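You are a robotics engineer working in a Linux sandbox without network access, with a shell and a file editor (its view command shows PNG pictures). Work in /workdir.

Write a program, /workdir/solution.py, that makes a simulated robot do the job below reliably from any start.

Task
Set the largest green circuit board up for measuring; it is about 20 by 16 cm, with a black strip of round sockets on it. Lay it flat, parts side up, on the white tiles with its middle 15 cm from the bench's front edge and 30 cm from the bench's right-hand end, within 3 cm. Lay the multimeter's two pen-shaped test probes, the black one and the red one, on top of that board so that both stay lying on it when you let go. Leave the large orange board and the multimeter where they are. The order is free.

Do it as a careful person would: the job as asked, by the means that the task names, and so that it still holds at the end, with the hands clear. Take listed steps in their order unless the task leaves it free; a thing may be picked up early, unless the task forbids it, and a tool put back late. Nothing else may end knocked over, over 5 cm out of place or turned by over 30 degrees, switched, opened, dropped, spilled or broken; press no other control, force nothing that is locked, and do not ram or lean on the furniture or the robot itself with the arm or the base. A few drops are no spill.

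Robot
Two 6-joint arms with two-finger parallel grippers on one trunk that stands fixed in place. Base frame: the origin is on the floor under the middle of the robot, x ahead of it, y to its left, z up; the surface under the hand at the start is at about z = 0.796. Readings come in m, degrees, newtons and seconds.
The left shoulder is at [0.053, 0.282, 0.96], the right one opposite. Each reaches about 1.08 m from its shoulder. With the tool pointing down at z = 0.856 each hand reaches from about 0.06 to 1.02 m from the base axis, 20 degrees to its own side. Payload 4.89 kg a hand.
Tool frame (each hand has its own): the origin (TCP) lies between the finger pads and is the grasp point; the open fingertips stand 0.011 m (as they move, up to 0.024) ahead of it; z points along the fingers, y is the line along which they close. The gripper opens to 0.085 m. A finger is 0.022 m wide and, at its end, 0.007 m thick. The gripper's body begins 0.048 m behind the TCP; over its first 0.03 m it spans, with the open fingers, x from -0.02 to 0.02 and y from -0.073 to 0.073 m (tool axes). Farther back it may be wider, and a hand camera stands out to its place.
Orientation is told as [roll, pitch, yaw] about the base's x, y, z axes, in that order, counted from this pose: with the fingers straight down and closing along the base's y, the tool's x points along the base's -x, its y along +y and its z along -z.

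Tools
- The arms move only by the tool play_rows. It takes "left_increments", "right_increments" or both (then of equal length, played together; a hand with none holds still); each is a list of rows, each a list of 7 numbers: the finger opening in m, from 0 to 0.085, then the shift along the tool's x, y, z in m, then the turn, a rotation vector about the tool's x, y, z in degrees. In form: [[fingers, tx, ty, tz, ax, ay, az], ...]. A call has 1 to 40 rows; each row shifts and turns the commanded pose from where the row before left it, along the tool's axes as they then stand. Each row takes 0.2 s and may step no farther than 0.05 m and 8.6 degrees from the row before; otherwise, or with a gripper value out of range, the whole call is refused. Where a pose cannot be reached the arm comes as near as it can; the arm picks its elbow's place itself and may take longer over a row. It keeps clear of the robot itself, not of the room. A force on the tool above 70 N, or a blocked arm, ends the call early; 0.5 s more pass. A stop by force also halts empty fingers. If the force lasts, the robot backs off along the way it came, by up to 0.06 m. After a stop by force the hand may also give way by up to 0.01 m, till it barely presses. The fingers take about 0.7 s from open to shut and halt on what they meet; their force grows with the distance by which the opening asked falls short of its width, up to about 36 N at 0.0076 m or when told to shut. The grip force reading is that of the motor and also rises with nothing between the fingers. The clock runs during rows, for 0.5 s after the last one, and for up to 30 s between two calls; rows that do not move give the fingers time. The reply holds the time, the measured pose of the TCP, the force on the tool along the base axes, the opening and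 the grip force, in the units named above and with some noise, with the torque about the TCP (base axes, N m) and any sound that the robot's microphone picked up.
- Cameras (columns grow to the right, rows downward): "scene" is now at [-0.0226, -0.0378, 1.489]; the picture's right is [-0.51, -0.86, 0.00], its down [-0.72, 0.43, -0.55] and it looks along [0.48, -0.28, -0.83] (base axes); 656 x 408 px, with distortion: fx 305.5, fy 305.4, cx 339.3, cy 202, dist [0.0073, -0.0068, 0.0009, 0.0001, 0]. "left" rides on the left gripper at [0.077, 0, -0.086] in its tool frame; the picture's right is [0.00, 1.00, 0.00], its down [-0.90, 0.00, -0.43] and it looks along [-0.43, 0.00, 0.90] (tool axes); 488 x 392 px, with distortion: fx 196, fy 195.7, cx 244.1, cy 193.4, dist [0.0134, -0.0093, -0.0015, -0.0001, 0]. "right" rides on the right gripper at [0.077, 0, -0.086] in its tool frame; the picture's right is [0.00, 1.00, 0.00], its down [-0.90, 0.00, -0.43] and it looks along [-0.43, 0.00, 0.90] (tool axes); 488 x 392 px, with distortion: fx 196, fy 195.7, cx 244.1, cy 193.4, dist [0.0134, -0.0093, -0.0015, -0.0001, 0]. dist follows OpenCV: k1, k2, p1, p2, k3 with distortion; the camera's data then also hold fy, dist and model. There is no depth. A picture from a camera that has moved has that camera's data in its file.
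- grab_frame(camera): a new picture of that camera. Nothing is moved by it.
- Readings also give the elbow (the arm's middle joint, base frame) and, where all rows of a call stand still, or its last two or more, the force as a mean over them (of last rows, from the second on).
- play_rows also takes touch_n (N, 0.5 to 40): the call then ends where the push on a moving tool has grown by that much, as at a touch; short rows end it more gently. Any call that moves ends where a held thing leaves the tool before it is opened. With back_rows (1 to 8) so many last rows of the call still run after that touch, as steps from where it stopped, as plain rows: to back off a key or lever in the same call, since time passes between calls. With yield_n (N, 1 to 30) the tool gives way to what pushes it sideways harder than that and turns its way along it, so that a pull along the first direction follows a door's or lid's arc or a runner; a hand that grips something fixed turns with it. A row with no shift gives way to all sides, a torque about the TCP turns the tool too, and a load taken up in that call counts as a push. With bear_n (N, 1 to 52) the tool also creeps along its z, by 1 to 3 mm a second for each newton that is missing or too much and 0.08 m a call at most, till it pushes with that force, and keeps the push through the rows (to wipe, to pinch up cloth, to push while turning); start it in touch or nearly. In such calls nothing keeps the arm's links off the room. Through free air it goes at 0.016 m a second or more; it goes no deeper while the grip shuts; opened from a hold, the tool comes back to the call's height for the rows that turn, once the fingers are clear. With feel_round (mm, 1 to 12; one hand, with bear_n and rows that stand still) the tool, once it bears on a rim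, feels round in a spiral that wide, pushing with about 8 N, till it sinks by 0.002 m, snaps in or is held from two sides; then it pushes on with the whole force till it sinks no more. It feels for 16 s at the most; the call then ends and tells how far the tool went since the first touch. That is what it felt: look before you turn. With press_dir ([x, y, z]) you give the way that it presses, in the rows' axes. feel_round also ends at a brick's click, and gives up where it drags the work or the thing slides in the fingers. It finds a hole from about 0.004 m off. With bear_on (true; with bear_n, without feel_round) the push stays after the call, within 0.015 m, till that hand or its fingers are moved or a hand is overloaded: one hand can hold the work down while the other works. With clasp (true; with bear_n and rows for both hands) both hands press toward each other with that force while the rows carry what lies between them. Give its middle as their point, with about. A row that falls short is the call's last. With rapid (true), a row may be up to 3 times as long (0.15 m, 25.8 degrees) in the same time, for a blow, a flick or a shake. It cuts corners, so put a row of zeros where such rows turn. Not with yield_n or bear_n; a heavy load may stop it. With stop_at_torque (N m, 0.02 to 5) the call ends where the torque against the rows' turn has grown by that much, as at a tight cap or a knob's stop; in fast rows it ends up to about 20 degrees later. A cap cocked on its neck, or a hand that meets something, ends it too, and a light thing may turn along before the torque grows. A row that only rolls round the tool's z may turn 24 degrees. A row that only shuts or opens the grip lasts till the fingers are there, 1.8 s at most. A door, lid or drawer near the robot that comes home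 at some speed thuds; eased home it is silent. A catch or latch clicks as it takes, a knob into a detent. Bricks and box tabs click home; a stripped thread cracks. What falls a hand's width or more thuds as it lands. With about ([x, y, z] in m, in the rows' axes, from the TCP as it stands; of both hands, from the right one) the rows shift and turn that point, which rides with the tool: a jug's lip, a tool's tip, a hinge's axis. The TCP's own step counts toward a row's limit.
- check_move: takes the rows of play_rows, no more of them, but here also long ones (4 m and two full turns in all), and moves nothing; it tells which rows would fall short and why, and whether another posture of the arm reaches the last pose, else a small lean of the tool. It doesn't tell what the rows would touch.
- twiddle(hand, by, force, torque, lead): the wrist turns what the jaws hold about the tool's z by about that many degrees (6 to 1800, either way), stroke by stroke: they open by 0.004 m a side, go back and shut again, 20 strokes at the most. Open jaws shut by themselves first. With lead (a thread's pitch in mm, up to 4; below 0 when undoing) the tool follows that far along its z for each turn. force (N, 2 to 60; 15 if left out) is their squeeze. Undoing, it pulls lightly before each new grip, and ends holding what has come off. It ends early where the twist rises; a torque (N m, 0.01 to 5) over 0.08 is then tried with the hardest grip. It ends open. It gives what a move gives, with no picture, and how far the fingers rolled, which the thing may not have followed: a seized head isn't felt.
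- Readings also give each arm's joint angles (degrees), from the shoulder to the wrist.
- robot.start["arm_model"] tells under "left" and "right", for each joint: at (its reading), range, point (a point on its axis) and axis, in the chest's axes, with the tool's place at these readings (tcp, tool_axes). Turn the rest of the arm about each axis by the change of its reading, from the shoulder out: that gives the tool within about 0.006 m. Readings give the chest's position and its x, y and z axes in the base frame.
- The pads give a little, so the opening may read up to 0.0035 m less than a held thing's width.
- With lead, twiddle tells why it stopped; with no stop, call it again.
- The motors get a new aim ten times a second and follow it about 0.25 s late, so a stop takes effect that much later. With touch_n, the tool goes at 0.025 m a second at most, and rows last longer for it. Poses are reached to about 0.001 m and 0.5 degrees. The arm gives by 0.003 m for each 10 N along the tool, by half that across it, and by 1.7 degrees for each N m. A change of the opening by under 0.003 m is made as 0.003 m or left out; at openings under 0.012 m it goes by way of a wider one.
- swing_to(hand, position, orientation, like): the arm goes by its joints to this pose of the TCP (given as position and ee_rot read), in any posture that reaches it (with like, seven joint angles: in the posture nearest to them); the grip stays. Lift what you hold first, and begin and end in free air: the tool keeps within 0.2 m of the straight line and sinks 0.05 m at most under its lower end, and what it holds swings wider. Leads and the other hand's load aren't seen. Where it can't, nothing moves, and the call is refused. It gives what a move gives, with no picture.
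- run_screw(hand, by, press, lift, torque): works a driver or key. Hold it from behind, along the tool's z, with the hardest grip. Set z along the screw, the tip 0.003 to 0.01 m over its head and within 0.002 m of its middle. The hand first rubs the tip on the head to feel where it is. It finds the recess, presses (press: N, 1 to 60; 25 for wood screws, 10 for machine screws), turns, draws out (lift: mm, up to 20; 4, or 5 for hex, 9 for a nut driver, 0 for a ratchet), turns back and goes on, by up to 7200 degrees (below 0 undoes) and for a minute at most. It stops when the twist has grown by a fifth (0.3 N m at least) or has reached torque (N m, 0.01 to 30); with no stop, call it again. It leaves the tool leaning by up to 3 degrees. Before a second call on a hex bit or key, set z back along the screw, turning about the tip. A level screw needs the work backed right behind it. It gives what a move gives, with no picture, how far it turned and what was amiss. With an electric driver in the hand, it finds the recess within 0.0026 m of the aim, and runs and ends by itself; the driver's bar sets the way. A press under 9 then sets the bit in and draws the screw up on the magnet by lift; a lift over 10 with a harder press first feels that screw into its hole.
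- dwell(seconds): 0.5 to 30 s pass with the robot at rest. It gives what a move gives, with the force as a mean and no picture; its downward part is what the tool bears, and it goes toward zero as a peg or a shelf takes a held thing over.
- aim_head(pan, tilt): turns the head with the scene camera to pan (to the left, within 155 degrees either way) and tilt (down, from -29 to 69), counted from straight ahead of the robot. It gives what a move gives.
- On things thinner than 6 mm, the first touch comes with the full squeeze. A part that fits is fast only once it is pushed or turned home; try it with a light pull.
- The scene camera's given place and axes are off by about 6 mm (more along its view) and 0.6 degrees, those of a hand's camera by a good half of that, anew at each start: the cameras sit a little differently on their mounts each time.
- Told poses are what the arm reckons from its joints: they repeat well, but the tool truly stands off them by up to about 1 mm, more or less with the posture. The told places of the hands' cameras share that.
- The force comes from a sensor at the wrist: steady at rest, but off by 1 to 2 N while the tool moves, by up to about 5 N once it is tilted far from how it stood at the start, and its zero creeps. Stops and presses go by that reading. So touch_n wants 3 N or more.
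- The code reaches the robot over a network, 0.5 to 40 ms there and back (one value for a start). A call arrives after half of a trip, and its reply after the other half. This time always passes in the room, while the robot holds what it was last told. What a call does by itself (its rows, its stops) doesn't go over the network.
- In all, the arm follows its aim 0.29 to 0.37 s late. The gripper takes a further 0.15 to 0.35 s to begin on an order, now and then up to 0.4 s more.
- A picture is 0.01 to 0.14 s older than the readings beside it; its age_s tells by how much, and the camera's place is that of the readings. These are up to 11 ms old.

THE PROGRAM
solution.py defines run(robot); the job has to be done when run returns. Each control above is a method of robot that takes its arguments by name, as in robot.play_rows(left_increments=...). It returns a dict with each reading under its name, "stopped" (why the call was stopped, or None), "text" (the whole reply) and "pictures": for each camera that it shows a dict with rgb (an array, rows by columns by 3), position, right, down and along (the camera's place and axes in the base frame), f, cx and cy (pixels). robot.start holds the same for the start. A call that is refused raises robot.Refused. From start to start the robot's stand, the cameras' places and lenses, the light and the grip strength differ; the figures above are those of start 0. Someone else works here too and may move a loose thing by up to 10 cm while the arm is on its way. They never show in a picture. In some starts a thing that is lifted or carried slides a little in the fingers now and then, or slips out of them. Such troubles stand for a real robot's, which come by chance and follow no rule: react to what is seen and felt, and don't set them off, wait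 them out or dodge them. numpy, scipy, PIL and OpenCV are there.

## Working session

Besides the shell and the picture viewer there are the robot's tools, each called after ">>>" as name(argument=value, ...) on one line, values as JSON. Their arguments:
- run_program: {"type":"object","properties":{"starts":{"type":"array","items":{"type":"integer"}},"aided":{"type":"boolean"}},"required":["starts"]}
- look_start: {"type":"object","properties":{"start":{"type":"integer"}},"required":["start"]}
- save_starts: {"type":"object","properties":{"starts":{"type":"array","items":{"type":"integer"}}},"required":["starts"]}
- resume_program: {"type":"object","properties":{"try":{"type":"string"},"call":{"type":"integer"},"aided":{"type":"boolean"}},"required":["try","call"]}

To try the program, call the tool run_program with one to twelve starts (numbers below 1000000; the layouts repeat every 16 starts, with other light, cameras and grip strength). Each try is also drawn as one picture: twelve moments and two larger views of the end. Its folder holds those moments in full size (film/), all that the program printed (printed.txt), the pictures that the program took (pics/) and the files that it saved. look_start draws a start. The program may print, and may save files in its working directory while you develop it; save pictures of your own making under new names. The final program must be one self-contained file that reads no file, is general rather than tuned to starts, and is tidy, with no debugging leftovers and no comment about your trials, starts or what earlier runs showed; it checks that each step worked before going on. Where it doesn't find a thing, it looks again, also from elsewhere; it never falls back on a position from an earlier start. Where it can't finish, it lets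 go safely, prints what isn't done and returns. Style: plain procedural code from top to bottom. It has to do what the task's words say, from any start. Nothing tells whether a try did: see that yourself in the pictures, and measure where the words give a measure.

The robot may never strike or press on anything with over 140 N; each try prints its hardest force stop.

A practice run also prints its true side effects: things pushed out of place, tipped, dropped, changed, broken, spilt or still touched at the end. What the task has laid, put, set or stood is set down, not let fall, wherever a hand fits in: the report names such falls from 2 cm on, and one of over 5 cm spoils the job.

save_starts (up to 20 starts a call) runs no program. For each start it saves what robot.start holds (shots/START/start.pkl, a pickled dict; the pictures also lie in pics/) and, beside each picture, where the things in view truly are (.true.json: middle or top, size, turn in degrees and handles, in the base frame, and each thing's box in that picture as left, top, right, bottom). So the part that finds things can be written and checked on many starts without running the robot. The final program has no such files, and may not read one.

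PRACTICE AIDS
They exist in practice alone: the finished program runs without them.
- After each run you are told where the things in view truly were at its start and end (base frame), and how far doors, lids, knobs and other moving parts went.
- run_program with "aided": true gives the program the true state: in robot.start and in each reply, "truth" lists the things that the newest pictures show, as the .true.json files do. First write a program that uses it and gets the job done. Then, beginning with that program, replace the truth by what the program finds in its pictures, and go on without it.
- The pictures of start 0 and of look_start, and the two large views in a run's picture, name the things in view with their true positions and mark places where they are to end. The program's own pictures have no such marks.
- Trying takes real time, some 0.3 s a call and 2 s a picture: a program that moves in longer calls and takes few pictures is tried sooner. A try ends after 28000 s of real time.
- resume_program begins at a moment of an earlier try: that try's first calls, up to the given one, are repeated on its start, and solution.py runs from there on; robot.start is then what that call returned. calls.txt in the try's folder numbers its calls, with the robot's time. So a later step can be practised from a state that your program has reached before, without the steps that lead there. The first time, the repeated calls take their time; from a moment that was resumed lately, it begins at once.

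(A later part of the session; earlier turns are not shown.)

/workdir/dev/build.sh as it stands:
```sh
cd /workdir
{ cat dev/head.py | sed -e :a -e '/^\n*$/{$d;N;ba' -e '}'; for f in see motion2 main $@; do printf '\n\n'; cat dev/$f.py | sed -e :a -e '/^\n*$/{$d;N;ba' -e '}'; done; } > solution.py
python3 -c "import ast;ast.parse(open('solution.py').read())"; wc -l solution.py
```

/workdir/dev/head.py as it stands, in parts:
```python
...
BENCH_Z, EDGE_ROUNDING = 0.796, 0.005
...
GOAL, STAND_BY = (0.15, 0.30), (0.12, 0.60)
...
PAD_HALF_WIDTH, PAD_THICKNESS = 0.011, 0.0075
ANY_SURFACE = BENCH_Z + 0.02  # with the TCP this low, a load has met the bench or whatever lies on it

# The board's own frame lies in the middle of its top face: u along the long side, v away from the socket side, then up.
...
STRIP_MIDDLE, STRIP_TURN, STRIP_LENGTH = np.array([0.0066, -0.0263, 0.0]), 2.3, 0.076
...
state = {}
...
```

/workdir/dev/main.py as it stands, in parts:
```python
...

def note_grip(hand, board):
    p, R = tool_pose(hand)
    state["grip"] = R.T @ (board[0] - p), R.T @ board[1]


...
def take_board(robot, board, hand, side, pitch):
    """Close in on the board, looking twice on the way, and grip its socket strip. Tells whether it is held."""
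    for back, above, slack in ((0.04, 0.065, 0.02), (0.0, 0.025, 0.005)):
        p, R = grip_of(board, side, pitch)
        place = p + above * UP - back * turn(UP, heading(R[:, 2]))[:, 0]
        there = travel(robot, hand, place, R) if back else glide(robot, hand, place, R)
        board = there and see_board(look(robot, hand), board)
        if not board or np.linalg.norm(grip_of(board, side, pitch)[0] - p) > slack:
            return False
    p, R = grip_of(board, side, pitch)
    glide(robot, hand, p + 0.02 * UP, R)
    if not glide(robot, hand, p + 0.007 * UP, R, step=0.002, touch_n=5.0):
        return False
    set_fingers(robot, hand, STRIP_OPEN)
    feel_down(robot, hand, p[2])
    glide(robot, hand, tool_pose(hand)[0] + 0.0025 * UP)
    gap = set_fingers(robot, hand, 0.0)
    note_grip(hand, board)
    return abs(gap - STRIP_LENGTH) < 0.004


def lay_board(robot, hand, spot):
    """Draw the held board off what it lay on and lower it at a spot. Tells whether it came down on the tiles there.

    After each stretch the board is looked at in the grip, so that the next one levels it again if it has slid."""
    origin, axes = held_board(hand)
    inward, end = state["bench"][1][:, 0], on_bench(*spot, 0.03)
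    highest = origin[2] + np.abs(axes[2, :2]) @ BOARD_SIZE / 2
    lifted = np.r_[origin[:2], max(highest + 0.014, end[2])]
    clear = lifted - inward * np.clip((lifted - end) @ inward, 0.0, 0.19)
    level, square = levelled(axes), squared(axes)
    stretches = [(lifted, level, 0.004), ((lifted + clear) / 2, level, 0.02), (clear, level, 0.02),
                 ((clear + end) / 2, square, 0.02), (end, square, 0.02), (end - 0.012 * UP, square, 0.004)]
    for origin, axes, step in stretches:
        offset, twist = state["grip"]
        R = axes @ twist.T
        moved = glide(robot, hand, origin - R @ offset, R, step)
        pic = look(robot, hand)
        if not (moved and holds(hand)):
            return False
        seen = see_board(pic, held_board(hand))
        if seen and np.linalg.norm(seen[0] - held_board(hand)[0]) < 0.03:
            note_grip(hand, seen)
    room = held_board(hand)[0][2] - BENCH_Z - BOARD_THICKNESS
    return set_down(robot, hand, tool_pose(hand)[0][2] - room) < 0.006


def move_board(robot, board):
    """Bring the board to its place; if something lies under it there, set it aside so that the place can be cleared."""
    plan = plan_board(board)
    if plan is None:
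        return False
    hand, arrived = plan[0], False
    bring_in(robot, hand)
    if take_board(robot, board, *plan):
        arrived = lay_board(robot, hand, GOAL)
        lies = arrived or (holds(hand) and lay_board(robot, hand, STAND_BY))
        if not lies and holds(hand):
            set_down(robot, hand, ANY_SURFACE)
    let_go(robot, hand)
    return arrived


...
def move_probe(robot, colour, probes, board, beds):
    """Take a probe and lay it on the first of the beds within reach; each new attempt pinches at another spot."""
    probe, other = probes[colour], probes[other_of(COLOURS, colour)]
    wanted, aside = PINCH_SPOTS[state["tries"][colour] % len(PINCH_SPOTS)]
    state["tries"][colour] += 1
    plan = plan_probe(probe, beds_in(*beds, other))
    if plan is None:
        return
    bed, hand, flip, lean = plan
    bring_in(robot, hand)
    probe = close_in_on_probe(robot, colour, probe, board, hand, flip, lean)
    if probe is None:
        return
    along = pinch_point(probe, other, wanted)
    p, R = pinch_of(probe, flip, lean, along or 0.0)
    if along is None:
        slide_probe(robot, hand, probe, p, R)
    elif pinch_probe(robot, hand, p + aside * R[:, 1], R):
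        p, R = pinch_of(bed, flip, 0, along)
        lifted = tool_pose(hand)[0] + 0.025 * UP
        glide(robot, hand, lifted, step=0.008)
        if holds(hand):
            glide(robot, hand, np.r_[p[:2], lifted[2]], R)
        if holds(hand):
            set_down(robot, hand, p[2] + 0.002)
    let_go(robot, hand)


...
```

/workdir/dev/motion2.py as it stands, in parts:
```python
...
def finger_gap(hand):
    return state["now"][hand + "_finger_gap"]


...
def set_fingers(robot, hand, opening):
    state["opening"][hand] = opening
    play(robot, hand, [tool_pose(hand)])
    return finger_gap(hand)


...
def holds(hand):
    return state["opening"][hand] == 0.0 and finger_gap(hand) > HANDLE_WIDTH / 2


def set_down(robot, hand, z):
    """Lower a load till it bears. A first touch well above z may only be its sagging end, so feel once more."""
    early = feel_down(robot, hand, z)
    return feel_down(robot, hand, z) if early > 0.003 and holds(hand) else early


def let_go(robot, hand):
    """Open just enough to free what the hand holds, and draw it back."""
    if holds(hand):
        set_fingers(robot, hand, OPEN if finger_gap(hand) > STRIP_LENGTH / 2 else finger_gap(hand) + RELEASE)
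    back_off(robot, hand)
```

View /tmp/z.png

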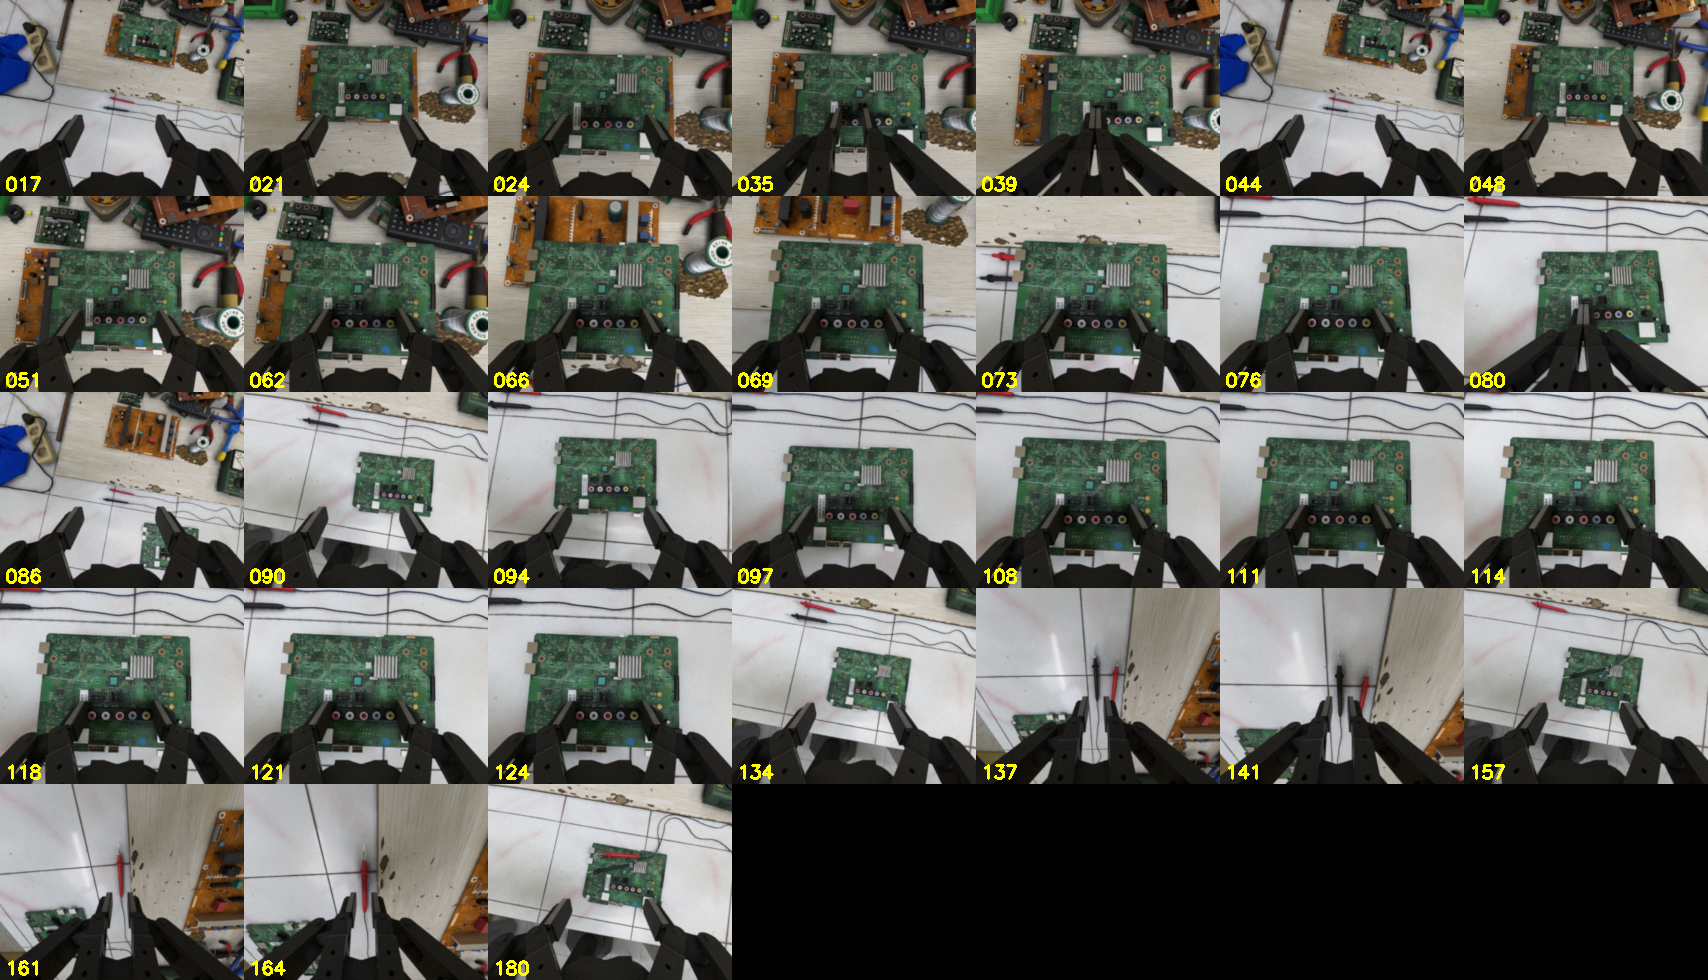

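```bash
cd /workdir; python3 - <<'E'
def sub(f,a,b):
    s=open(f).read(); assert s.count(a)==1,(f,a,s.count(a)); open(f,'w').write(s.replace(a,b))
sub('dev/main.py','''def note_grip(hand, board):''','''def holds_strip(hand):
    return holds(hand) and abs(finger_gap(hand) - STRIP_LENGTH) < 0.004


def note_grip(hand, board):''')
sub('dev/main.py','''    gap = set_fingers(robot, hand, 0.0)
    note_grip(hand, board)
    return abs(gap - STRIP_LENGTH) < 0.004
''','''    set_fingers(robot, hand, 0.0)
    note_grip(hand, board)
    return holds_strip(hand)
''')
sub('dev/main.py','if not (moved and holds(hand)):','if not (moved and holds_strip(hand)):')
sub('dev/main.py','''        lies = arrived or (holds(hand) and lay_board(robot, hand, STAND_BY))
        if not lies and holds(hand):
            set_down(robot, hand, ANY_SURFACE)
''','''        if not arrived and not (holds_strip(hand) and lay_board(robot, hand, STAND_BY)):
            set_down_here(robot, hand)
''')
sub('dev/main.py','''        if holds(hand):
            set_down(robot, hand, ANY_SURFACE)
            let_go(robot, hand)
''','''        if holds(hand):
            set_down_here(robot, hand)
            let_go(robot, hand)
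''')
sub('dev/motion2.py','''def let_go(robot, hand):''','''def set_down_here(robot, hand):
    """Give the fingers time to shut if they are empty; if they are not, lower their load onto whatever is below."""
    state["now"] = robot.dwell(seconds=1.0)
    if holds(hand):
        set_down(robot, hand, BENCH_Z + 0.02)


def let_go(robot, hand):''')
sub('dev/head.py','''ANY_SURFACE = BENCH_Z + 0.02  # with the TCP this low, a load has met the bench or whatever lies on it
''','')
E
sh dev/build.sh; awk 'length>120' solution.py; sed -n '/^# -* looking round/,$p' solution.py | sed -n '1,75p'
```

```text
922 solution.py
    Only edges at the top's height fall on one line in a camera's series of views. Each is taken from its best camera."""
# ---------------------------------------------------------------- looking round

def leaning(pitch):
    """Tool axes with the fingers leaning ahead and the camera on top; at 30 degrees it looks straight down."""
    return turn([0, 1, 0], -pitch) @ turn(UP, 180) @ DOWNWARD


def on_bench(inward, leftward, up=0.0):
    corner, axes = state["bench"]
    return corner + axes @ [inward, leftward, up]


def look(robot, hand):
    """A still picture from a hand's camera, corrected in place and colour, with the gripper masked out."""
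    state["now"] = robot.dwell(seconds=0.5)
    pic = dict(robot.grab_frame(camera=hand)["pictures"][hand])
    p, R = tool_pose(hand)
    shift, balance = state["cameras"].get(hand, (np.zeros(3), np.ones(3)))
    pic["position"] = pic["position"] + R @ shift
    pic["colour"] = (pic["rgb"] * balance).astype(np.float32)
    pic["free"] = free_of_gripper(pic, p, R, finger_gap(hand))
    return pic


def look_from(robot, hand, view):
    R = turn(UP, 10 if hand == "left" else -10) @ leaning(30)
    return look(robot, hand) if travel(robot, hand, on_bench(*view), R) else None


def find_corner(robot):
    """The bench's corner and axes, or None. If the right camera shows it poorly, the left one looks too."""
    series = []
    for hand, views in CORNER_VIEWS.items():
        series.append([])
        for place, yaw, lean in views:
            travel(robot, hand, np.array(place), turn(UP, yaw) @ turn([0, 1, 0], -lean) @ DOWNWARD)
            series[-1].append(look(robot, hand))
        score, corner = see_corner(series)
        if score > 0.4:
            break
    return corner if score > 0.1 else None


def rest(robot, hand):
    if np.linalg.norm(tool_pose(hand)[0] - REST[hand]) > 0.02:
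        travel(robot, hand, np.array(REST[hand]), DOWNWARD)


def bring_in(robot, hand):
    """Send the other hand to rest and, the first time, measure this hand's camera against bare tiles."""
    rest(robot, other_of(HANDS, hand))
    for view in BARE_TILES:
        pic = None if hand in state["cameras"] else look_from(robot, hand, view)
        if pic:
            shift, contrast = camera_shift(pic, *tool_pose(hand), finger_gap(hand))
            white = np.median(pic["rgb"][100:200, 150:340].reshape(-1, 3), 0)
            if contrast > 0.2:
                state["cameras"][hand] = shift, white.mean() / white


def survey(robot, first_view, expected):
    """The board and the probes as they lie now, from as many places as it takes; what is not found is None."""
    board, probes, scores = None, dict.fromkeys(COLOURS), dict.fromkeys(COLOURS, FAIR_FIT)
    for hand in HANDS:
        bring_in(robot, hand)
        for view in dict.fromkeys([first_view, OVERVIEW, GOAL_VIEW, *MORE_VIEWS]):
            pic = look_from(robot, hand, view)
            if pic is None:
                continue
            board = board or see_board(pic, expected)
            for colour in [c for c in COLOURS if scores[c] < SURE_FIT]:
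                score, probe = see_probe(pic, colour, on_bench(view[0] + 0.1, view[1]), 0.33, board)
                if score > scores[colour]:
                    scores[colour], probes[colour] = score, probe
            if board and min(scores.values()) >= SURE_FIT:
```

```bash
cd /workdir && grep -n "Only edges at the top" dev/see.py && cat dev/build.sh && wc -l solution.py && awk 'length>120 {print FILENAME": "FNR": "length}' solution.py
```

```text
105:    Only edges at the top's height fall on one line in a camera's series of views. Each is taken from its best camera."""
cd /workdir
{ cat dev/head.py | sed -e :a -e '/^\n*$/{$d;N;ba' -e '}'; for f in see motion2 main $@; do printf '\n\n'; cat dev/$f.py | sed -e :a -e '/^\n*$/{$d;N;ba' -e '}'; done; } > solution.py
python3 -c "import ast;ast.parse(open('solution.py').read())"; wc -l solution.py
922 solution.py
solution.py: 197: 121
```

```bash
cd /workdir && sed -n 1,480p solution.py
```

```text
"""Lay the green main board on the tiles near the bench's corner and both test probes on top of it."""
import cv2
import numpy as np
from scipy.ndimage import map_coordinates
from scipy.optimize import least_squares, minimize
from scipy.spatial.distance import cdist
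from scipy.spatial.transform import Rotation

BENCH_Z, EDGE_ROUNDING = 0.796, 0.005
UP = np.array([0.0, 0.0, 1.0])
DOWNWARD = np.diag([-1.0, 1.0, -1.0])
HANDS, COLOURS = ("left", "right"), ("black", "red")
ROUNDS = 20

# Places on the bench count from its front right corner: inward, leftward and up (m).
GOAL, STAND_BY = (0.15, 0.30), (0.12, 0.60)
BARE_TILES = [(0.15, 0.54, 0.155), (0.13, 0.68, 0.155), (0.13, 0.18, 0.155)]
OVERVIEW, GOAL_VIEW = (0.28, 0.46, 0.25), (0.09, 0.33, 0.14)
MORE_VIEWS = [(0.18, 0.46, 0.16), (0.38, 0.44, 0.17), (0.05, 0.30, 0.22), (0.22, 0.20, 0.22), (0.20, 0.80, 0.28)]
SPARE_BEDS = [(0.26, 0.47, 90.0), (0.29, 0.47, 90.0), (0.27, 0.33, 90.0)]

# Places of the hands in the base frame: out of each other's way, and (with heading and lean) to look for the corner.
REST = {"left": (0.48, 0.52, 1.08), "right": (0.50, -0.52, 1.05)}
CORNER_VIEWS = {"right": [((0.30, -0.46, 1.10), 15, 10), ((0.37, -0.52, 0.96), 40, 25), (REST["right"], 0, 0)],
                "left": [((0.35, -0.14, 1.05), -10, 0), ((0.43, -0.20, 0.98), 0, 0), ((0.52, -0.18, 1.10), 0, 0)]}

OPEN, STRIP_OPEN, PROBE_OPEN, RELEASE = 0.085, 0.080, 0.019, 0.007
PAD_HALF_WIDTH, PAD_THICKNESS = 0.011, 0.0075

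# The board's own frame lies in the middle of its top face: u along the long side, v away from the socket side, then up.
# A part is (u, v, height, length, width, round, colour, its centre's colour, the colour round it), in mm.
BOARD_SIZE, BOARD_THICKNESS = np.array([0.194, 0.150]), 0.0016
GREEN, BLACK, METAL = (55, 105, 70), (28, 28, 28), (190, 185, 180)
COPPER, GOLD, TEAL, BLUE = (125, 80, 55), (205, 170, 85), (75, 170, 150), (50, 130, 200)
SOCKETS = [(-23.6, -27.4, 15.9, 8.8, 8.8, True, (175, 110, 110), (100, 30, 35), BLACK),
           (-8.6, -26.9, 15.9, 8.8, 8.8, True, METAL, (110, 105, 100), BLACK),
           (7.1, -26.4, 15.9, 8.8, 8.8, True, (175, 110, 110), (100, 30, 35), BLACK),
           (21.3, -25.7, 15.9, 8.8, 8.8, True, (130, 140, 155), (55, 70, 90), BLACK),
           (36.5, -25.1, 15.9, 8.8, 8.8, True, (170, 160, 95), (95, 85, 20), BLACK)]
MARKS = SOCKETS + [(-40.4, -18.9, 0.0, 11.0, 40.0, False, METAL, (160, 160, 160), GREEN),
                   (31.9, 32.3, 6.7, 28.8, 28.8, False, METAL, METAL, GREEN),
                   (-3.0, 14.0, 1.4, 8.5, 9.5, False, TEAL, TEAL, BLACK),
                   (10.0, 35.2, 1.2, 7.5, 7.5, False, METAL, METAL, GREEN),
                   (36.1, -59.6, 0.0, 11.0, 8.5, True, BLUE, BLUE, GREEN),
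                   (73.0, 0.0, 0.0, 6.0, 6.0, True, GOLD, GOLD, GREEN),
                   (73.0, -16.0, 0.0, 6.0, 6.0, True, GOLD, GOLD, GREEN),
                   (-83.5, 41.0, 0.0, 9.0, 9.0, True, METAL, COPPER, GREEN),
                   (59.7, 55.7, 0.0, 9.0, 9.0, True, METAL, COPPER, GREEN),
                   (83.1, 57.8, 0.0, 9.0, 9.0, True, METAL, COPPER, GREEN),
                   (83.4, 40.8, 0.0, 9.0, 9.0, True, METAL, COPPER, GREEN),
                   (-39.0, -55.0, 3.8, 17.6, 17.6, False, METAL, METAL, GREEN),
                   (63.4, -47.7, 7.0, 22.0, 19.7, False, METAL, METAL, GREEN)]
DARK_PARTS = [(6.6, -26.3, 8.0, 75.0, 17.0, False, BLACK, BLACK, GREEN),
              (-20.2, -8.1, 8.0, 14.4, 6.7, False, BLACK, BLACK, GREEN),
              (1.8, -5.8, 8.0, 10.5, 11.5, False, BLACK, BLACK, GREEN),
              (65.0, -24.4, 12.0, 10.0, 10.0, True, BLACK, BLACK, GREEN)]
STRIP_MIDDLE, STRIP_TURN, STRIP_LENGTH = np.array([0.0066, -0.0263, 0.0]), 2.3, 0.076

# A probe's plastic handle as radius over length (mm), from the lead's end over the finger guard to the needle.
HANDLE_SHAPE = np.array([(-46.5, 2.0), (-38, 4.0), (27, 4.7), (30, 7.0), (32, 7.0), (35, 3.8), (46.5, 2.8)]).T
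HANDLE_HALF, HANDLE_WIDTH, HANDLE_HEIGHT, NEEDLE_LENGTH = 0.0465, 0.009, 0.0055, 0.019
STATIONS = np.linspace(-HANDLE_HALF, HANDLE_HALF, 31)
SURE_FIT, FAIR_FIT, CLOSE_FIT = 0.90, 0.82, 0.78
# Flat stretches of the board with room for a probe and the fingers: u, v (m) and the needle's heading.
PROBE_BEDS = [(-0.038, 0.012, 203.0), (-0.020, 0.051, 187.0), (-0.066, 0.008, 270.0), (0.075, 0.024, 270.0)]
# Where the fingers come down on a handle, one attempt after another: toward the needle and to the side (m).
PINCH_SPOTS = [(0.0, 0.0), (0.0, 0.0), (0.012, 0.0025), (-0.02, -0.0025), (0.012, -0.0025), (-0.02, 0.0025)]

state = {}


def turn(axis, degrees):
    return Rotation.from_rotvec(np.radians(degrees) * np.asarray(axis, float)).as_matrix()


def heading(direction):
    return np.degrees(np.arctan2(direction[1], direction[0]))


def wrapped(degrees):
    return (degrees + 180.0) % 360.0 - 180.0


def other_of(pair, one):
    return pair[1 - pair.index(one)]


def tip_reach(gap):
    """How far the fingertips stand ahead of the TCP: they swing forward as they shut."""
    return 0.024 - 0.013 * (gap / OPEN) ** 2.5


# ---------------------------------------------------------------- pictures

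def project(pic, points):
    d = np.asarray(points, float) - pic["position"]
    depth = np.maximum(d @ pic["along"], 1e-3)
    x, y = np.clip(d @ pic["right"] / depth, -1.6, 1.6), np.clip(d @ pic["down"] / depth, -1.6, 1.6)
    k1, k2, p1, p2, k3 = pic.get("dist", np.zeros(5))
    r2 = x * x + y * y
    k = 1 + r2 * (k1 + r2 * (k2 + r2 * k3))
    u = x * k + 2 * p1 * x * y + p2 * (r2 + 2 * x * x)
    v = y * k + p1 * (r2 + 2 * y * y) + 2 * p2 * x * y
    return np.stack([u * pic["f"] + pic["cx"], v * pic.get("fy", pic["f"]) + pic["cy"]], -1)


def free_of_gripper(pic, p, R, gap):
    """Mask of the pixels that the hand's own gripper does not hide."""
    free = np.ones(pic["rgb"].shape[:2], np.uint8)
    tip = tip_reach(gap)
    pieces = [[(0.03, -0.04, 0.04, -0.052), (0.03, -0.04, 0.04, -0.07)]]
    for side in (-1, 1):
        inner, outer = side * (gap / 2 - 0.0005), side * (gap / 2 + PAD_THICKNESS + 0.001)
        pieces.append([(0.012, inner, outer, tip + 0.001), (0.012, inner, outer, tip - 0.04)])
        pieces.append([(0.009, inner, outer + side * 0.005, tip - 0.011), (0.012, inner, side * 0.07, -0.05),
                       (0.022, inner, side * 0.075, -0.065)])
    for piece in pieces:
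        corners = np.array([(s * x, y, z) for x, y0, y1, z in piece for y in (y0, y1) for s in (-1, 1)])
        cv2.fillConvexPoly(free, cv2.convexHull(project(pic, corners @ R.T + p).round().astype(np.int32)), 0)
    return free


def plane_grid(half_x, half_y, cell):
    xs, ys = (np.arange(-round(half / cell), round(half / cell) + 1) * cell for half in (half_x, half_y))
    return np.meshgrid(xs, ys)


def flatten(pic, origin, axes, half_x, half_y, cell):
    """The picture as it lies on a plane (columns along axes[:, 0], rows along axes[:, 1]), and where it is valid."""
    x, y = plane_grid(half_x, half_y, cell)
    uv = project(pic, origin + x[..., None] * axes[:, 0] + y[..., None] * axes[:, 1]).astype(np.float32)
    image = cv2.remap(pic["colour"], uv, None, cv2.INTER_LINEAR, borderMode=cv2.BORDER_REPLICATE)
    return image, cv2.remap(pic["free"], uv, None, cv2.INTER_NEAREST) > 0


def peak(score):
    """Column and row of a map's maximum, between the cells, and its value."""
    row, col = np.unravel_index(score.argmax(), score.shape)
    place = np.array([col, row], float)
    if 0 < row < score.shape[0] - 1 and 0 < col < score.shape[1] - 1:
        for i, (a, b, c) in enumerate((score[row, col - 1:col + 2], score[row - 1:row + 2, col])):
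            place[i] += 0.5 * (a - c) / min(a - 2 * b + c, -1e-9)
    return place, score[row, col]


def camera_shift(pic, p, R, gap):
    """How far a hand camera sits off its told place (tool axes), from the open pads' outline against the tiles."""
    w, g, t, z = PAD_HALF_WIDTH, gap / 2, PAD_THICKNESS, tip_reach(gap)
    edges = [((w, g + 0.0015, z), (w, g + t - 0.0015, z), (0, 0, 1)),
             ((w - 0.003, g, z), (-w + 0.006, g, z), (0, -1, 0)),
             ((w, g + t, z - 0.002), (w, g + t, z - 0.011), (0, 1, 0)),
             ((-w, g, z - 0.006), (-w, g, z - 0.024), (0, -1, 0))]
    mirrors = np.array([[1, -1, 1], [1, 1, 1]])
    points = np.vstack([np.linspace(a, b, 5) * m for m in mirrors for a, b, _ in edges])
    outward = np.vstack([np.tile(n, (5, 1)) * m for m in mirrors for _, _, n in edges])
    grey = cv2.GaussianBlur(pic["rgb"].astype(np.float32).mean(2), (0, 0), 1.0)
    grey = np.minimum(grey / np.median(grey), 1.0)

    def contrast(shift):
        inner, outer = (project(pic, (points + s * outward - shift[..., None, :]) @ R.T + p) for s in (-0.001, 0.001))
        inner, outer = (map_coordinates(grey, [uv[..., 1], uv[..., 0]], order=1) for uv in (inner, outer))
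        return (outer - inner).mean(-1)

    steps = np.arange(-0.012, 0.0121, 0.0012)
    shifts = np.stack(np.meshgrid(steps, steps, 1.6 * steps), -1).reshape(-1, 3)
    first = shifts[contrast(shifts).argmax()]
    options = {"initial_simplex": first + 0.001 * np.vstack([np.zeros(3), np.eye(3)]), "xatol": 2e-5}
    best = minimize(lambda shift: -contrast(shift), first, method="Nelder-Mead", options=options)
    return best.x, -best.fun


# ---------------------------------------------------------------- the bench's corner

def edge_scores(level, valid):
    """For each cell, how clearly an edge runs down the column from there, with evenly bright bench to its right."""
    step = cv2.filter2D(level, -1, np.array([[-5.0, -5.0, 0.0, 5.0, 5.0]]))
    arm = np.r_[np.zeros(100), np.ones(101)][:, None] / 101
    rise, change, seen = (cv2.filter2D(m * valid, -1, arm, borderType=cv2.BORDER_CONSTANT)
                          for m in (np.clip(step, 0, 1), np.clip(step, -1, 1), 1))
    rise_beyond = cv2.filter2D(change, -1, np.r_[np.zeros(40), np.ones(31) / 3][None])
    score = np.maximum(rise - np.maximum(rise_beyond, 0), 0) / np.maximum(seen, 0.5)
    return cv2.GaussianBlur(cv2.dilate(score, np.ones((1, 3))), (0, 0), 1.5)


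def edge_maps(pic, origin, axes, half, cell):
    """The scores for the bench's front edge and for its end, with thin lines such as joints and leads taken out."""
    image, valid = flatten(pic, origin - EDGE_ROUNDING * UP, axes, half, half, cell)
    level = np.log(cv2.GaussianBlur(image.mean(2), (0, 0), 0.7) + 20)
    level = cv2.morphologyEx(level, cv2.MORPH_CLOSE, np.ones((7, 7)))
    valid = cv2.erode(valid.astype(np.float32), np.ones((9, 9)))
    return edge_scores(level, valid), edge_scores(level.T, valid.T).T


def see_corner(series):
    """The best fit of the bench's front right corner: its score, and its place with the axes inward and leftward.

    Only edges at the top's height fall on one line in a camera's series of views. Each is taken from its best camera."""
    origin = np.r_[np.mean([pic["position"] for pics in series for pic in pics], 0)[:2], BENCH_Z]
    half, cell, best = 0.45, 0.002, (0.0, None)
    for yaw in np.arange(-12.0, 12.1, 1.5):
        axes = turn(UP, yaw)
        maps = [np.mean([edge_maps(pic, origin, axes, half, cell) for pic in pics], 0) for pics in series]
        place, score = peak(np.max(maps, 0).prod(0))
        if score > best[0]:
            best = score, (origin + axes[:, :2] @ (place * cell - half), axes)
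    return best


# ---------------------------------------------------------------- the board

def spread_on(part, u, v):
    """How far out on a part the points u, v (mm, board frame) lie: 0 in its middle, 1 on its rim."""
    a, b = (u - part[0]) / (part[3] / 2), (v - part[1]) / (part[4] / 2)
    return np.hypot(a, b) if part[5] else np.maximum(abs(a), abs(b))


def board_guesses(pic):
    """Places where a drawing of the whole board fits the picture best, at any heading."""
    cell, half = 0.003, 0.45
    x, y = plane_grid(0.105, 0.105, cell)
    drawings = []
    for yaw in range(0, 360, 6):
        u, v, _ = np.moveaxis(np.stack([x, y, 0 * x], -1) @ turn(UP, yaw) * 1000, -1, 0)
        drawing = np.full(x.shape + (3,), GREEN, np.float32)
        for part in DARK_PARTS + MARKS:
            drawing[spread_on(part, u, v) < 1] = part[6]
        inside = (abs(u) < BOARD_SIZE[0] * 500) & (abs(v) < BOARD_SIZE[1] * 500)
        detail = np.log(cv2.GaussianBlur(drawing.mean(2), (0, 0), 0.9) + 20)
        detail = (detail - detail[inside].mean()) * inside
        drawings.append((yaw, detail / np.linalg.norm(detail), inside.astype(np.float32) / inside.sum()))
    guesses = []
    for height in (0.005, 0.02, 0.035):
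        origin = np.r_[pic["position"][:2], BENCH_Z + height]
        image, valid = flatten(pic, origin, np.eye(3), half, half, cell / 2)
        image = cv2.GaussianBlur(image, (0, 0), 1.5)[::2, ::2]
        valid = valid[::2, ::2]
        green = (image[..., 1] > 1.12 * image[..., 0]) & (image[..., 1] > 1.05 * image[..., 2])
        green = (green & valid).astype(np.float32)
        if green.sum() < 500:
            continue
        level = np.log(image.mean(2) + 20)
        level = (level - np.median(level[green > 0])) * valid
        found = []
        for yaw, detail, inside in drawings:
            mean, square, share = (cv2.filter2D(m, -1, inside) for m in (level, level * level, green))
            spread = np.sqrt(np.maximum(square - mean * mean, 0.02) * np.count_nonzero(inside))
            place, score = peak(cv2.filter2D(level, -1, detail) / spread * np.minimum(share, 0.6) / 0.6)
            found.append((score, origin + np.r_[place * cell - half, -0.003], turn(UP, yaw)))
        guesses += sorted(found, key=lambda g: -g[0])[:2]
    return [g[1:] for g in sorted(guesses, key=lambda g: -g[0]) if g[0] > 0.2]


def match_marks(pic, origin, axes, reach):
    """The marks seen within reach of where the pose puts them: their numbers and their pixels."""
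    cell = 0.00075
    blur = max(0.0009, 0.7 * np.linalg.norm(origin - pic["position"]) / pic["f"]) / cell
    numbers, pixels = [], []
    for number, part in enumerate(MARKS):
        half = np.array(part[3:5]) / 2000 + 0.003
        x, y = plane_grid(*half, cell)
        out = spread_on(part, x * 1000 + part[0], y * 1000 + part[1])[..., None]
        drawing = np.where(out < 0.55, part[7], np.where(out < 1, part[6], part[8])).astype(np.float32)
        drawing, shape = cv2.GaussianBlur(drawing, (0, 0), blur), (out[..., 0] < 1).astype(np.float32)
        middle = origin + axes @ np.array(part[:3]) / 1000
        image, valid = flatten(pic, middle, axes, *(half + reach), cell)
        scores = cv2.matchTemplate(image, drawing, cv2.TM_CCOEFF_NORMED)
        hidden = cv2.matchTemplate((~valid).astype(np.float32), shape / shape.sum(), cv2.TM_CCORR)
        place, score = peak(scores)
        offset = (place - (np.array(scores.shape[::-1]) - 1) / 2) * cell
        if score > 0.55 and np.abs(offset).max() < reach - cell and hidden[round(place[1]), round(place[0])] < 0.05:
            numbers.append(number)
            pixels.append(project(pic, middle + axes[:, :2] @ offset))
    return np.array(numbers, int), np.array(pixels)


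def fit_board(pic, origin, axes, needed=8):
    """The board's pose, refined from a guess by its marks; None unless enough of them agree."""
    for reach, slack in ((0.009, 0.0015), (0.005, 0.001), (0.003, 0.0006)):
        numbers, pixels = match_marks(pic, origin, axes, reach)
        if len(numbers) < needed:
            return None
        marks = np.array([MARKS[n][:3] for n in numbers]) / 1000
        scale = np.linalg.norm(origin - pic["position"]) / pic["f"]

        def misfit(x):
            moved = Rotation.from_rotvec(x[3:]).as_matrix() @ axes
            errors = (project(pic, origin + x[:3] + marks @ moved.T) - pixels) * scale
            return np.r_[errors.ravel(), x[3:5] * 0.004]

        fit = least_squares(misfit, np.zeros(6), loss="cauchy", f_scale=slack, x_scale=[1, 1, 1, 10, 10, 10])
        origin, axes = origin + fit.x[:3], Rotation.from_rotvec(fit.x[3:]).as_matrix() @ axes
    agree = np.linalg.norm(fit.fun[:-2].reshape(-1, 2), axis=1) < max(0.0015, scale)
    enough = agree.sum() >= needed and (numbers[agree] < len(SOCKETS)).sum() >= 2
    return (origin, axes) if enough and axes[2, 2] > 0.7 else None


def see_board(pic, expected=None):
    """The board's middle and axes, or None. The expected pose only saves the search."""
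    board = expected and fit_board(pic, *expected)
    for guess in [] if board else board_guesses(pic):
        board = board or fit_board(pic, *guess)
    return board or None


# ---------------------------------------------------------------- the probes

def probe_likeness(image, colour):
    levels = np.log(image + 12)
    if colour == "black":
        return levels.min(-1) - 2 * levels.max(-1)
    red, green, blue = np.moveaxis(levels, -1, 0)
    return red - green - 0.7 * abs(green - blue)


def disc(cells):
    return cv2.getStructuringElement(cv2.MORPH_ELLIPSE, (cells, cells))


def probe_guesses(pic, colour, middle, half, board):
    """Places and headings of bars of a probe's colour and size on the bench, within half of a point."""
    cell = 0.0015
    image, valid = flatten(pic, middle, np.eye(3), half, half, cell)
    x, y = plane_grid(half, half, cell)
    points = np.stack([x, y, 0 * x], -1) + middle
    corner, bench_axes = state["bench"]
    valid &= (((points - corner) @ bench_axes)[..., :2] > 0.005).all(-1)
    likeness = cv2.GaussianBlur(probe_likeness(image, colour), (0, 0), 0.6)
    bars = cv2.morphologyEx(likeness, cv2.MORPH_OPEN, disc(3)) - cv2.morphologyEx(likeness, cv2.MORPH_OPEN, disc(13))
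    bars = (np.clip(bars / 0.7, 0, 1) * valid).astype(np.float32)
    if board and colour == "black":
        u, v, _ = np.moveaxis((points - board[0]) @ board[1] * 1000, -1, 0)
        for part in DARK_PARTS:
            bars[spread_on(part, u, v) < 1.2] *= 0.3
    x, y = plane_grid(0.063, 0.063, cell)
    yaws, scores = np.arange(0, 180, 4), []
    for yaw in yaws:
        along, across, _ = np.abs(np.moveaxis(np.stack([x, y, 0 * x], -1) @ turn(UP, yaw), -1, 0))
        body = (along < HANDLE_HALF - 0.004) & (across < 0.0022)
        flanks = (along < HANDLE_HALF) & (abs(across - 0.011) < 0.002)
        ends = (abs(along - HANDLE_HALF - 0.01) < 0.006) & (across < 0.0022)
        kernel = body / body.sum() - 0.7 * flanks / flanks.sum() - 0.5 * ends / ends.sum()
        scores.append(cv2.filter2D(bars, -1, kernel.astype(np.float32), borderType=cv2.BORDER_CONSTANT))
    score, yaw = np.max(scores, 0), yaws[np.argmax(scores, 0)]
    guesses = []
    while score.max() > 0.3 and len(guesses) < 8:
        best = np.unravel_index(score.argmax(), score.shape)
        guesses.append((points[best], yaw[best]))
        along, across, _ = np.abs(np.moveaxis((points - points[best]) @ turn(UP, yaw[best]), -1, 0))
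        score[(along < HANDLE_HALF) & (across < 0.012)] = 0
    return guesses


def fit_probe(pic, colour, middle, yaw):
    """How well a handle's outline fits near a guess and ends at the needle, with its refined middle and heading."""
    likeness = probe_likeness(cv2.GaussianBlur(pic["colour"], (0, 0), 0.6), colour)
    along, across = plane_grid(0.068, 0.011, 0.001)
    outline = abs(across) * 1000 < np.interp(along * 1000, *HANDLE_SHAPE, left=1.0, right=0.4)
    blur = max(0.8, 800 * np.linalg.norm(middle - pic["position"]) / pic["f"])
    outline = cv2.GaussianBlur(outline.astype(np.float32), (0, 0), blur).ravel()
    points = np.stack([along.ravel(), across.ravel(), 0 * along.ravel()], -1)

    def samples(x):
        uv = project(pic, middle + np.r_[x[:2] / 1000, 0.0] + points @ turn(UP, x[2]).T).T[::-1]
        return map_coordinates(likeness, uv, order=1), map_coordinates(pic["free"], uv, order=0) > 0

    values, seen = samples(np.array([0.0, 0.0, yaw]))
    if seen[outline > 0.5].mean() < 0.75 or seen[outline < 0.1].mean() < 0.4:
        return 0.0, middle, yaw
    inside = np.median(values[seen & (outline > 0.5)])
    around = min(np.percentile(values[seen & (outline < 0.1)], 70), inside - 0.3)

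    def mismatch(x):
        return -np.corrcoef(np.clip(samples(x)[0], around, inside)[seen], outline[seen])[0, 1]

    simplex = np.array([0.0, 0.0, yaw]) + 2.0 * np.vstack([np.zeros(3), np.eye(3)])
    best = minimize(mismatch, simplex[0], method="Nelder-Mead", options={"initial_simplex": simplex, "xatol": 0.05})
    beside_needle = seen & (along > HANDLE_HALF + 0.004).ravel() & (abs(across) < 0.0035).ravel()
    runs_on = (np.clip(samples(best.x)[0], around, inside) - around)[beside_needle].sum() / max(beside_needle.sum(), 1)
    return -best.fun - 0.2 * runs_on / (inside - around), middle + np.r_[best.x[:2] / 1000, 0.0], best.x[2]


def see_probe(pic, colour, near, half, board):
    """The best fit of a probe within half of near: its score, and the handle's middle with the needle's heading."""
    fits = [(0.0, None)]
    for place, guess in probe_guesses(pic, colour, np.r_[near[:2], BENCH_Z + HANDLE_HEIGHT], half, board):
        for flip in (0, 180):
            score, middle, yaw = fit_probe(pic, colour, place, guess + flip)
            if board and (np.abs((middle - board[0]) @ board[1])[:2] < BOARD_SIZE / 2 - 0.008).all():
                # On the board it lies higher, and the dark parts round it blur its outline.
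                ray = middle - pic["position"]
                middle = middle + ray * (board[0][2] + HANDLE_HEIGHT + 0.001 - middle[2]) / ray[2]
                score += 0.06
            fits.append((score, (middle, yaw)))
    return max(fits, key=lambda fit: fit[0])


# ---------------------------------------------------------------- moving an arm

def tool_pose(hand):
    now = state["now"]
    R = Rotation.from_euler("xyz", now[hand + "_ee_rot"], degrees=True).as_matrix() @ DOWNWARD
    return np.array(now[hand + "_position"], float), R


def joints(hand):
    return np.array(state["now"][hand + "_joint angles"], float)


def finger_gap(hand):
    return state["now"][hand + "_finger_gap"]


def forward(hand, q):
    """The tool's place, its axes and the arm's Jacobian at these joint angles."""
    model = state["model"][hand]
    R, t = np.array(state["now"]["chest axes"], float).T, np.array(state["now"]["chest position"], float)
    axes, points = [], []
    for axis, point, angle in zip(model["axis"], model["point"], q - model["at"]):
        axes.append(R @ axis)
        points.append(R @ point + t)
        step = turn(axis, angle)
        t, R = t + R @ (point - step @ point), R @ step
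    p = R @ model["tcp"] + t
    return p, R @ np.array(model["tool_axes"]).T, np.vstack([np.cross(axes, p - points).T, np.array(axes).T])


def solve(hand, p, R):
    """Joint angles for a tool pose, with the elbow still bent and the wrist's roll within its range; else None."""
    low, high = np.array(state["model"][hand]["range"], float).T
    low[3], low[6], high[6] = 14.0, -720.0, 720.0
    q = joints(hand)
    for _ in range(50):
        p_now, R_now, J = forward(hand, q)
        error = np.r_[p - p_now, Rotation.from_matrix(R @ R_now.T).as_rotvec()]
        if np.abs(error).max() < 3e-4:
            q[6] = wrapped(q[6])
            return q if abs(q[6]) < 173.5 else None
        step = np.degrees(J.T @ np.linalg.solve(J @ J.T + 1e-4 * np.eye(6), error))
        q = np.clip(q + step * min(1.0, 20.0 / np.abs(step).max()), low, high)
    return None


def can_follow(hand, poses):
    """Whether the hand reaches these poses one after another without unwinding its wrist."""
    rolls = []
    for pose in poses:
        q = solve(hand, *pose)
        if q is None:
            return False
        rolls.append(q[6])
    return np.abs(np.diff(rolls)).max() < 170


def play(robot, hand, poses, **options):
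    """Take the tool through these poses, a row each; False if the move was stopped."""
    rows = []
    p0, R0 = tool_pose(hand)
    for p, R in poses:
        spin = np.degrees(Rotation.from_matrix(R0.T @ R).as_rotvec())
        rows.append([float(v) for v in (state["opening"][hand], *(R0.T @ (p - p0)), *spin)])
        p0, R0 = p, R
    for i in range(0, len(rows), 40):
        state["now"] = robot.play_rows(**{hand + "_increments": rows[i:i + 40]}, **options)
        if state["now"]["stopped"]:
            return False
    return True


def glide(robot, hand, p, R=None, step=0.02, **options):
    """Move along a straight line."""
    p0, R0 = tool_pose(hand)
    spin = np.zeros(3) if R is None else Rotation.from_matrix(R0.T @ R).as_rotvec()
    n = int(np.ceil(max(1e-6, np.linalg.norm(p - p0) / step, np.degrees(np.linalg.norm(spin)) / 4.0)))
    poses = [(p0 + (p - p0) * s, R0 @ Rotation.from_rotvec(spin * s).as_matrix()) for s in np.arange(1, n + 1) / n]
    return play(robot, hand, poses, **options)


def back_off(robot, hand):
    """Draw a hand that is low over the bench back along its fingers."""
    p, R = tool_pose(hand)
```

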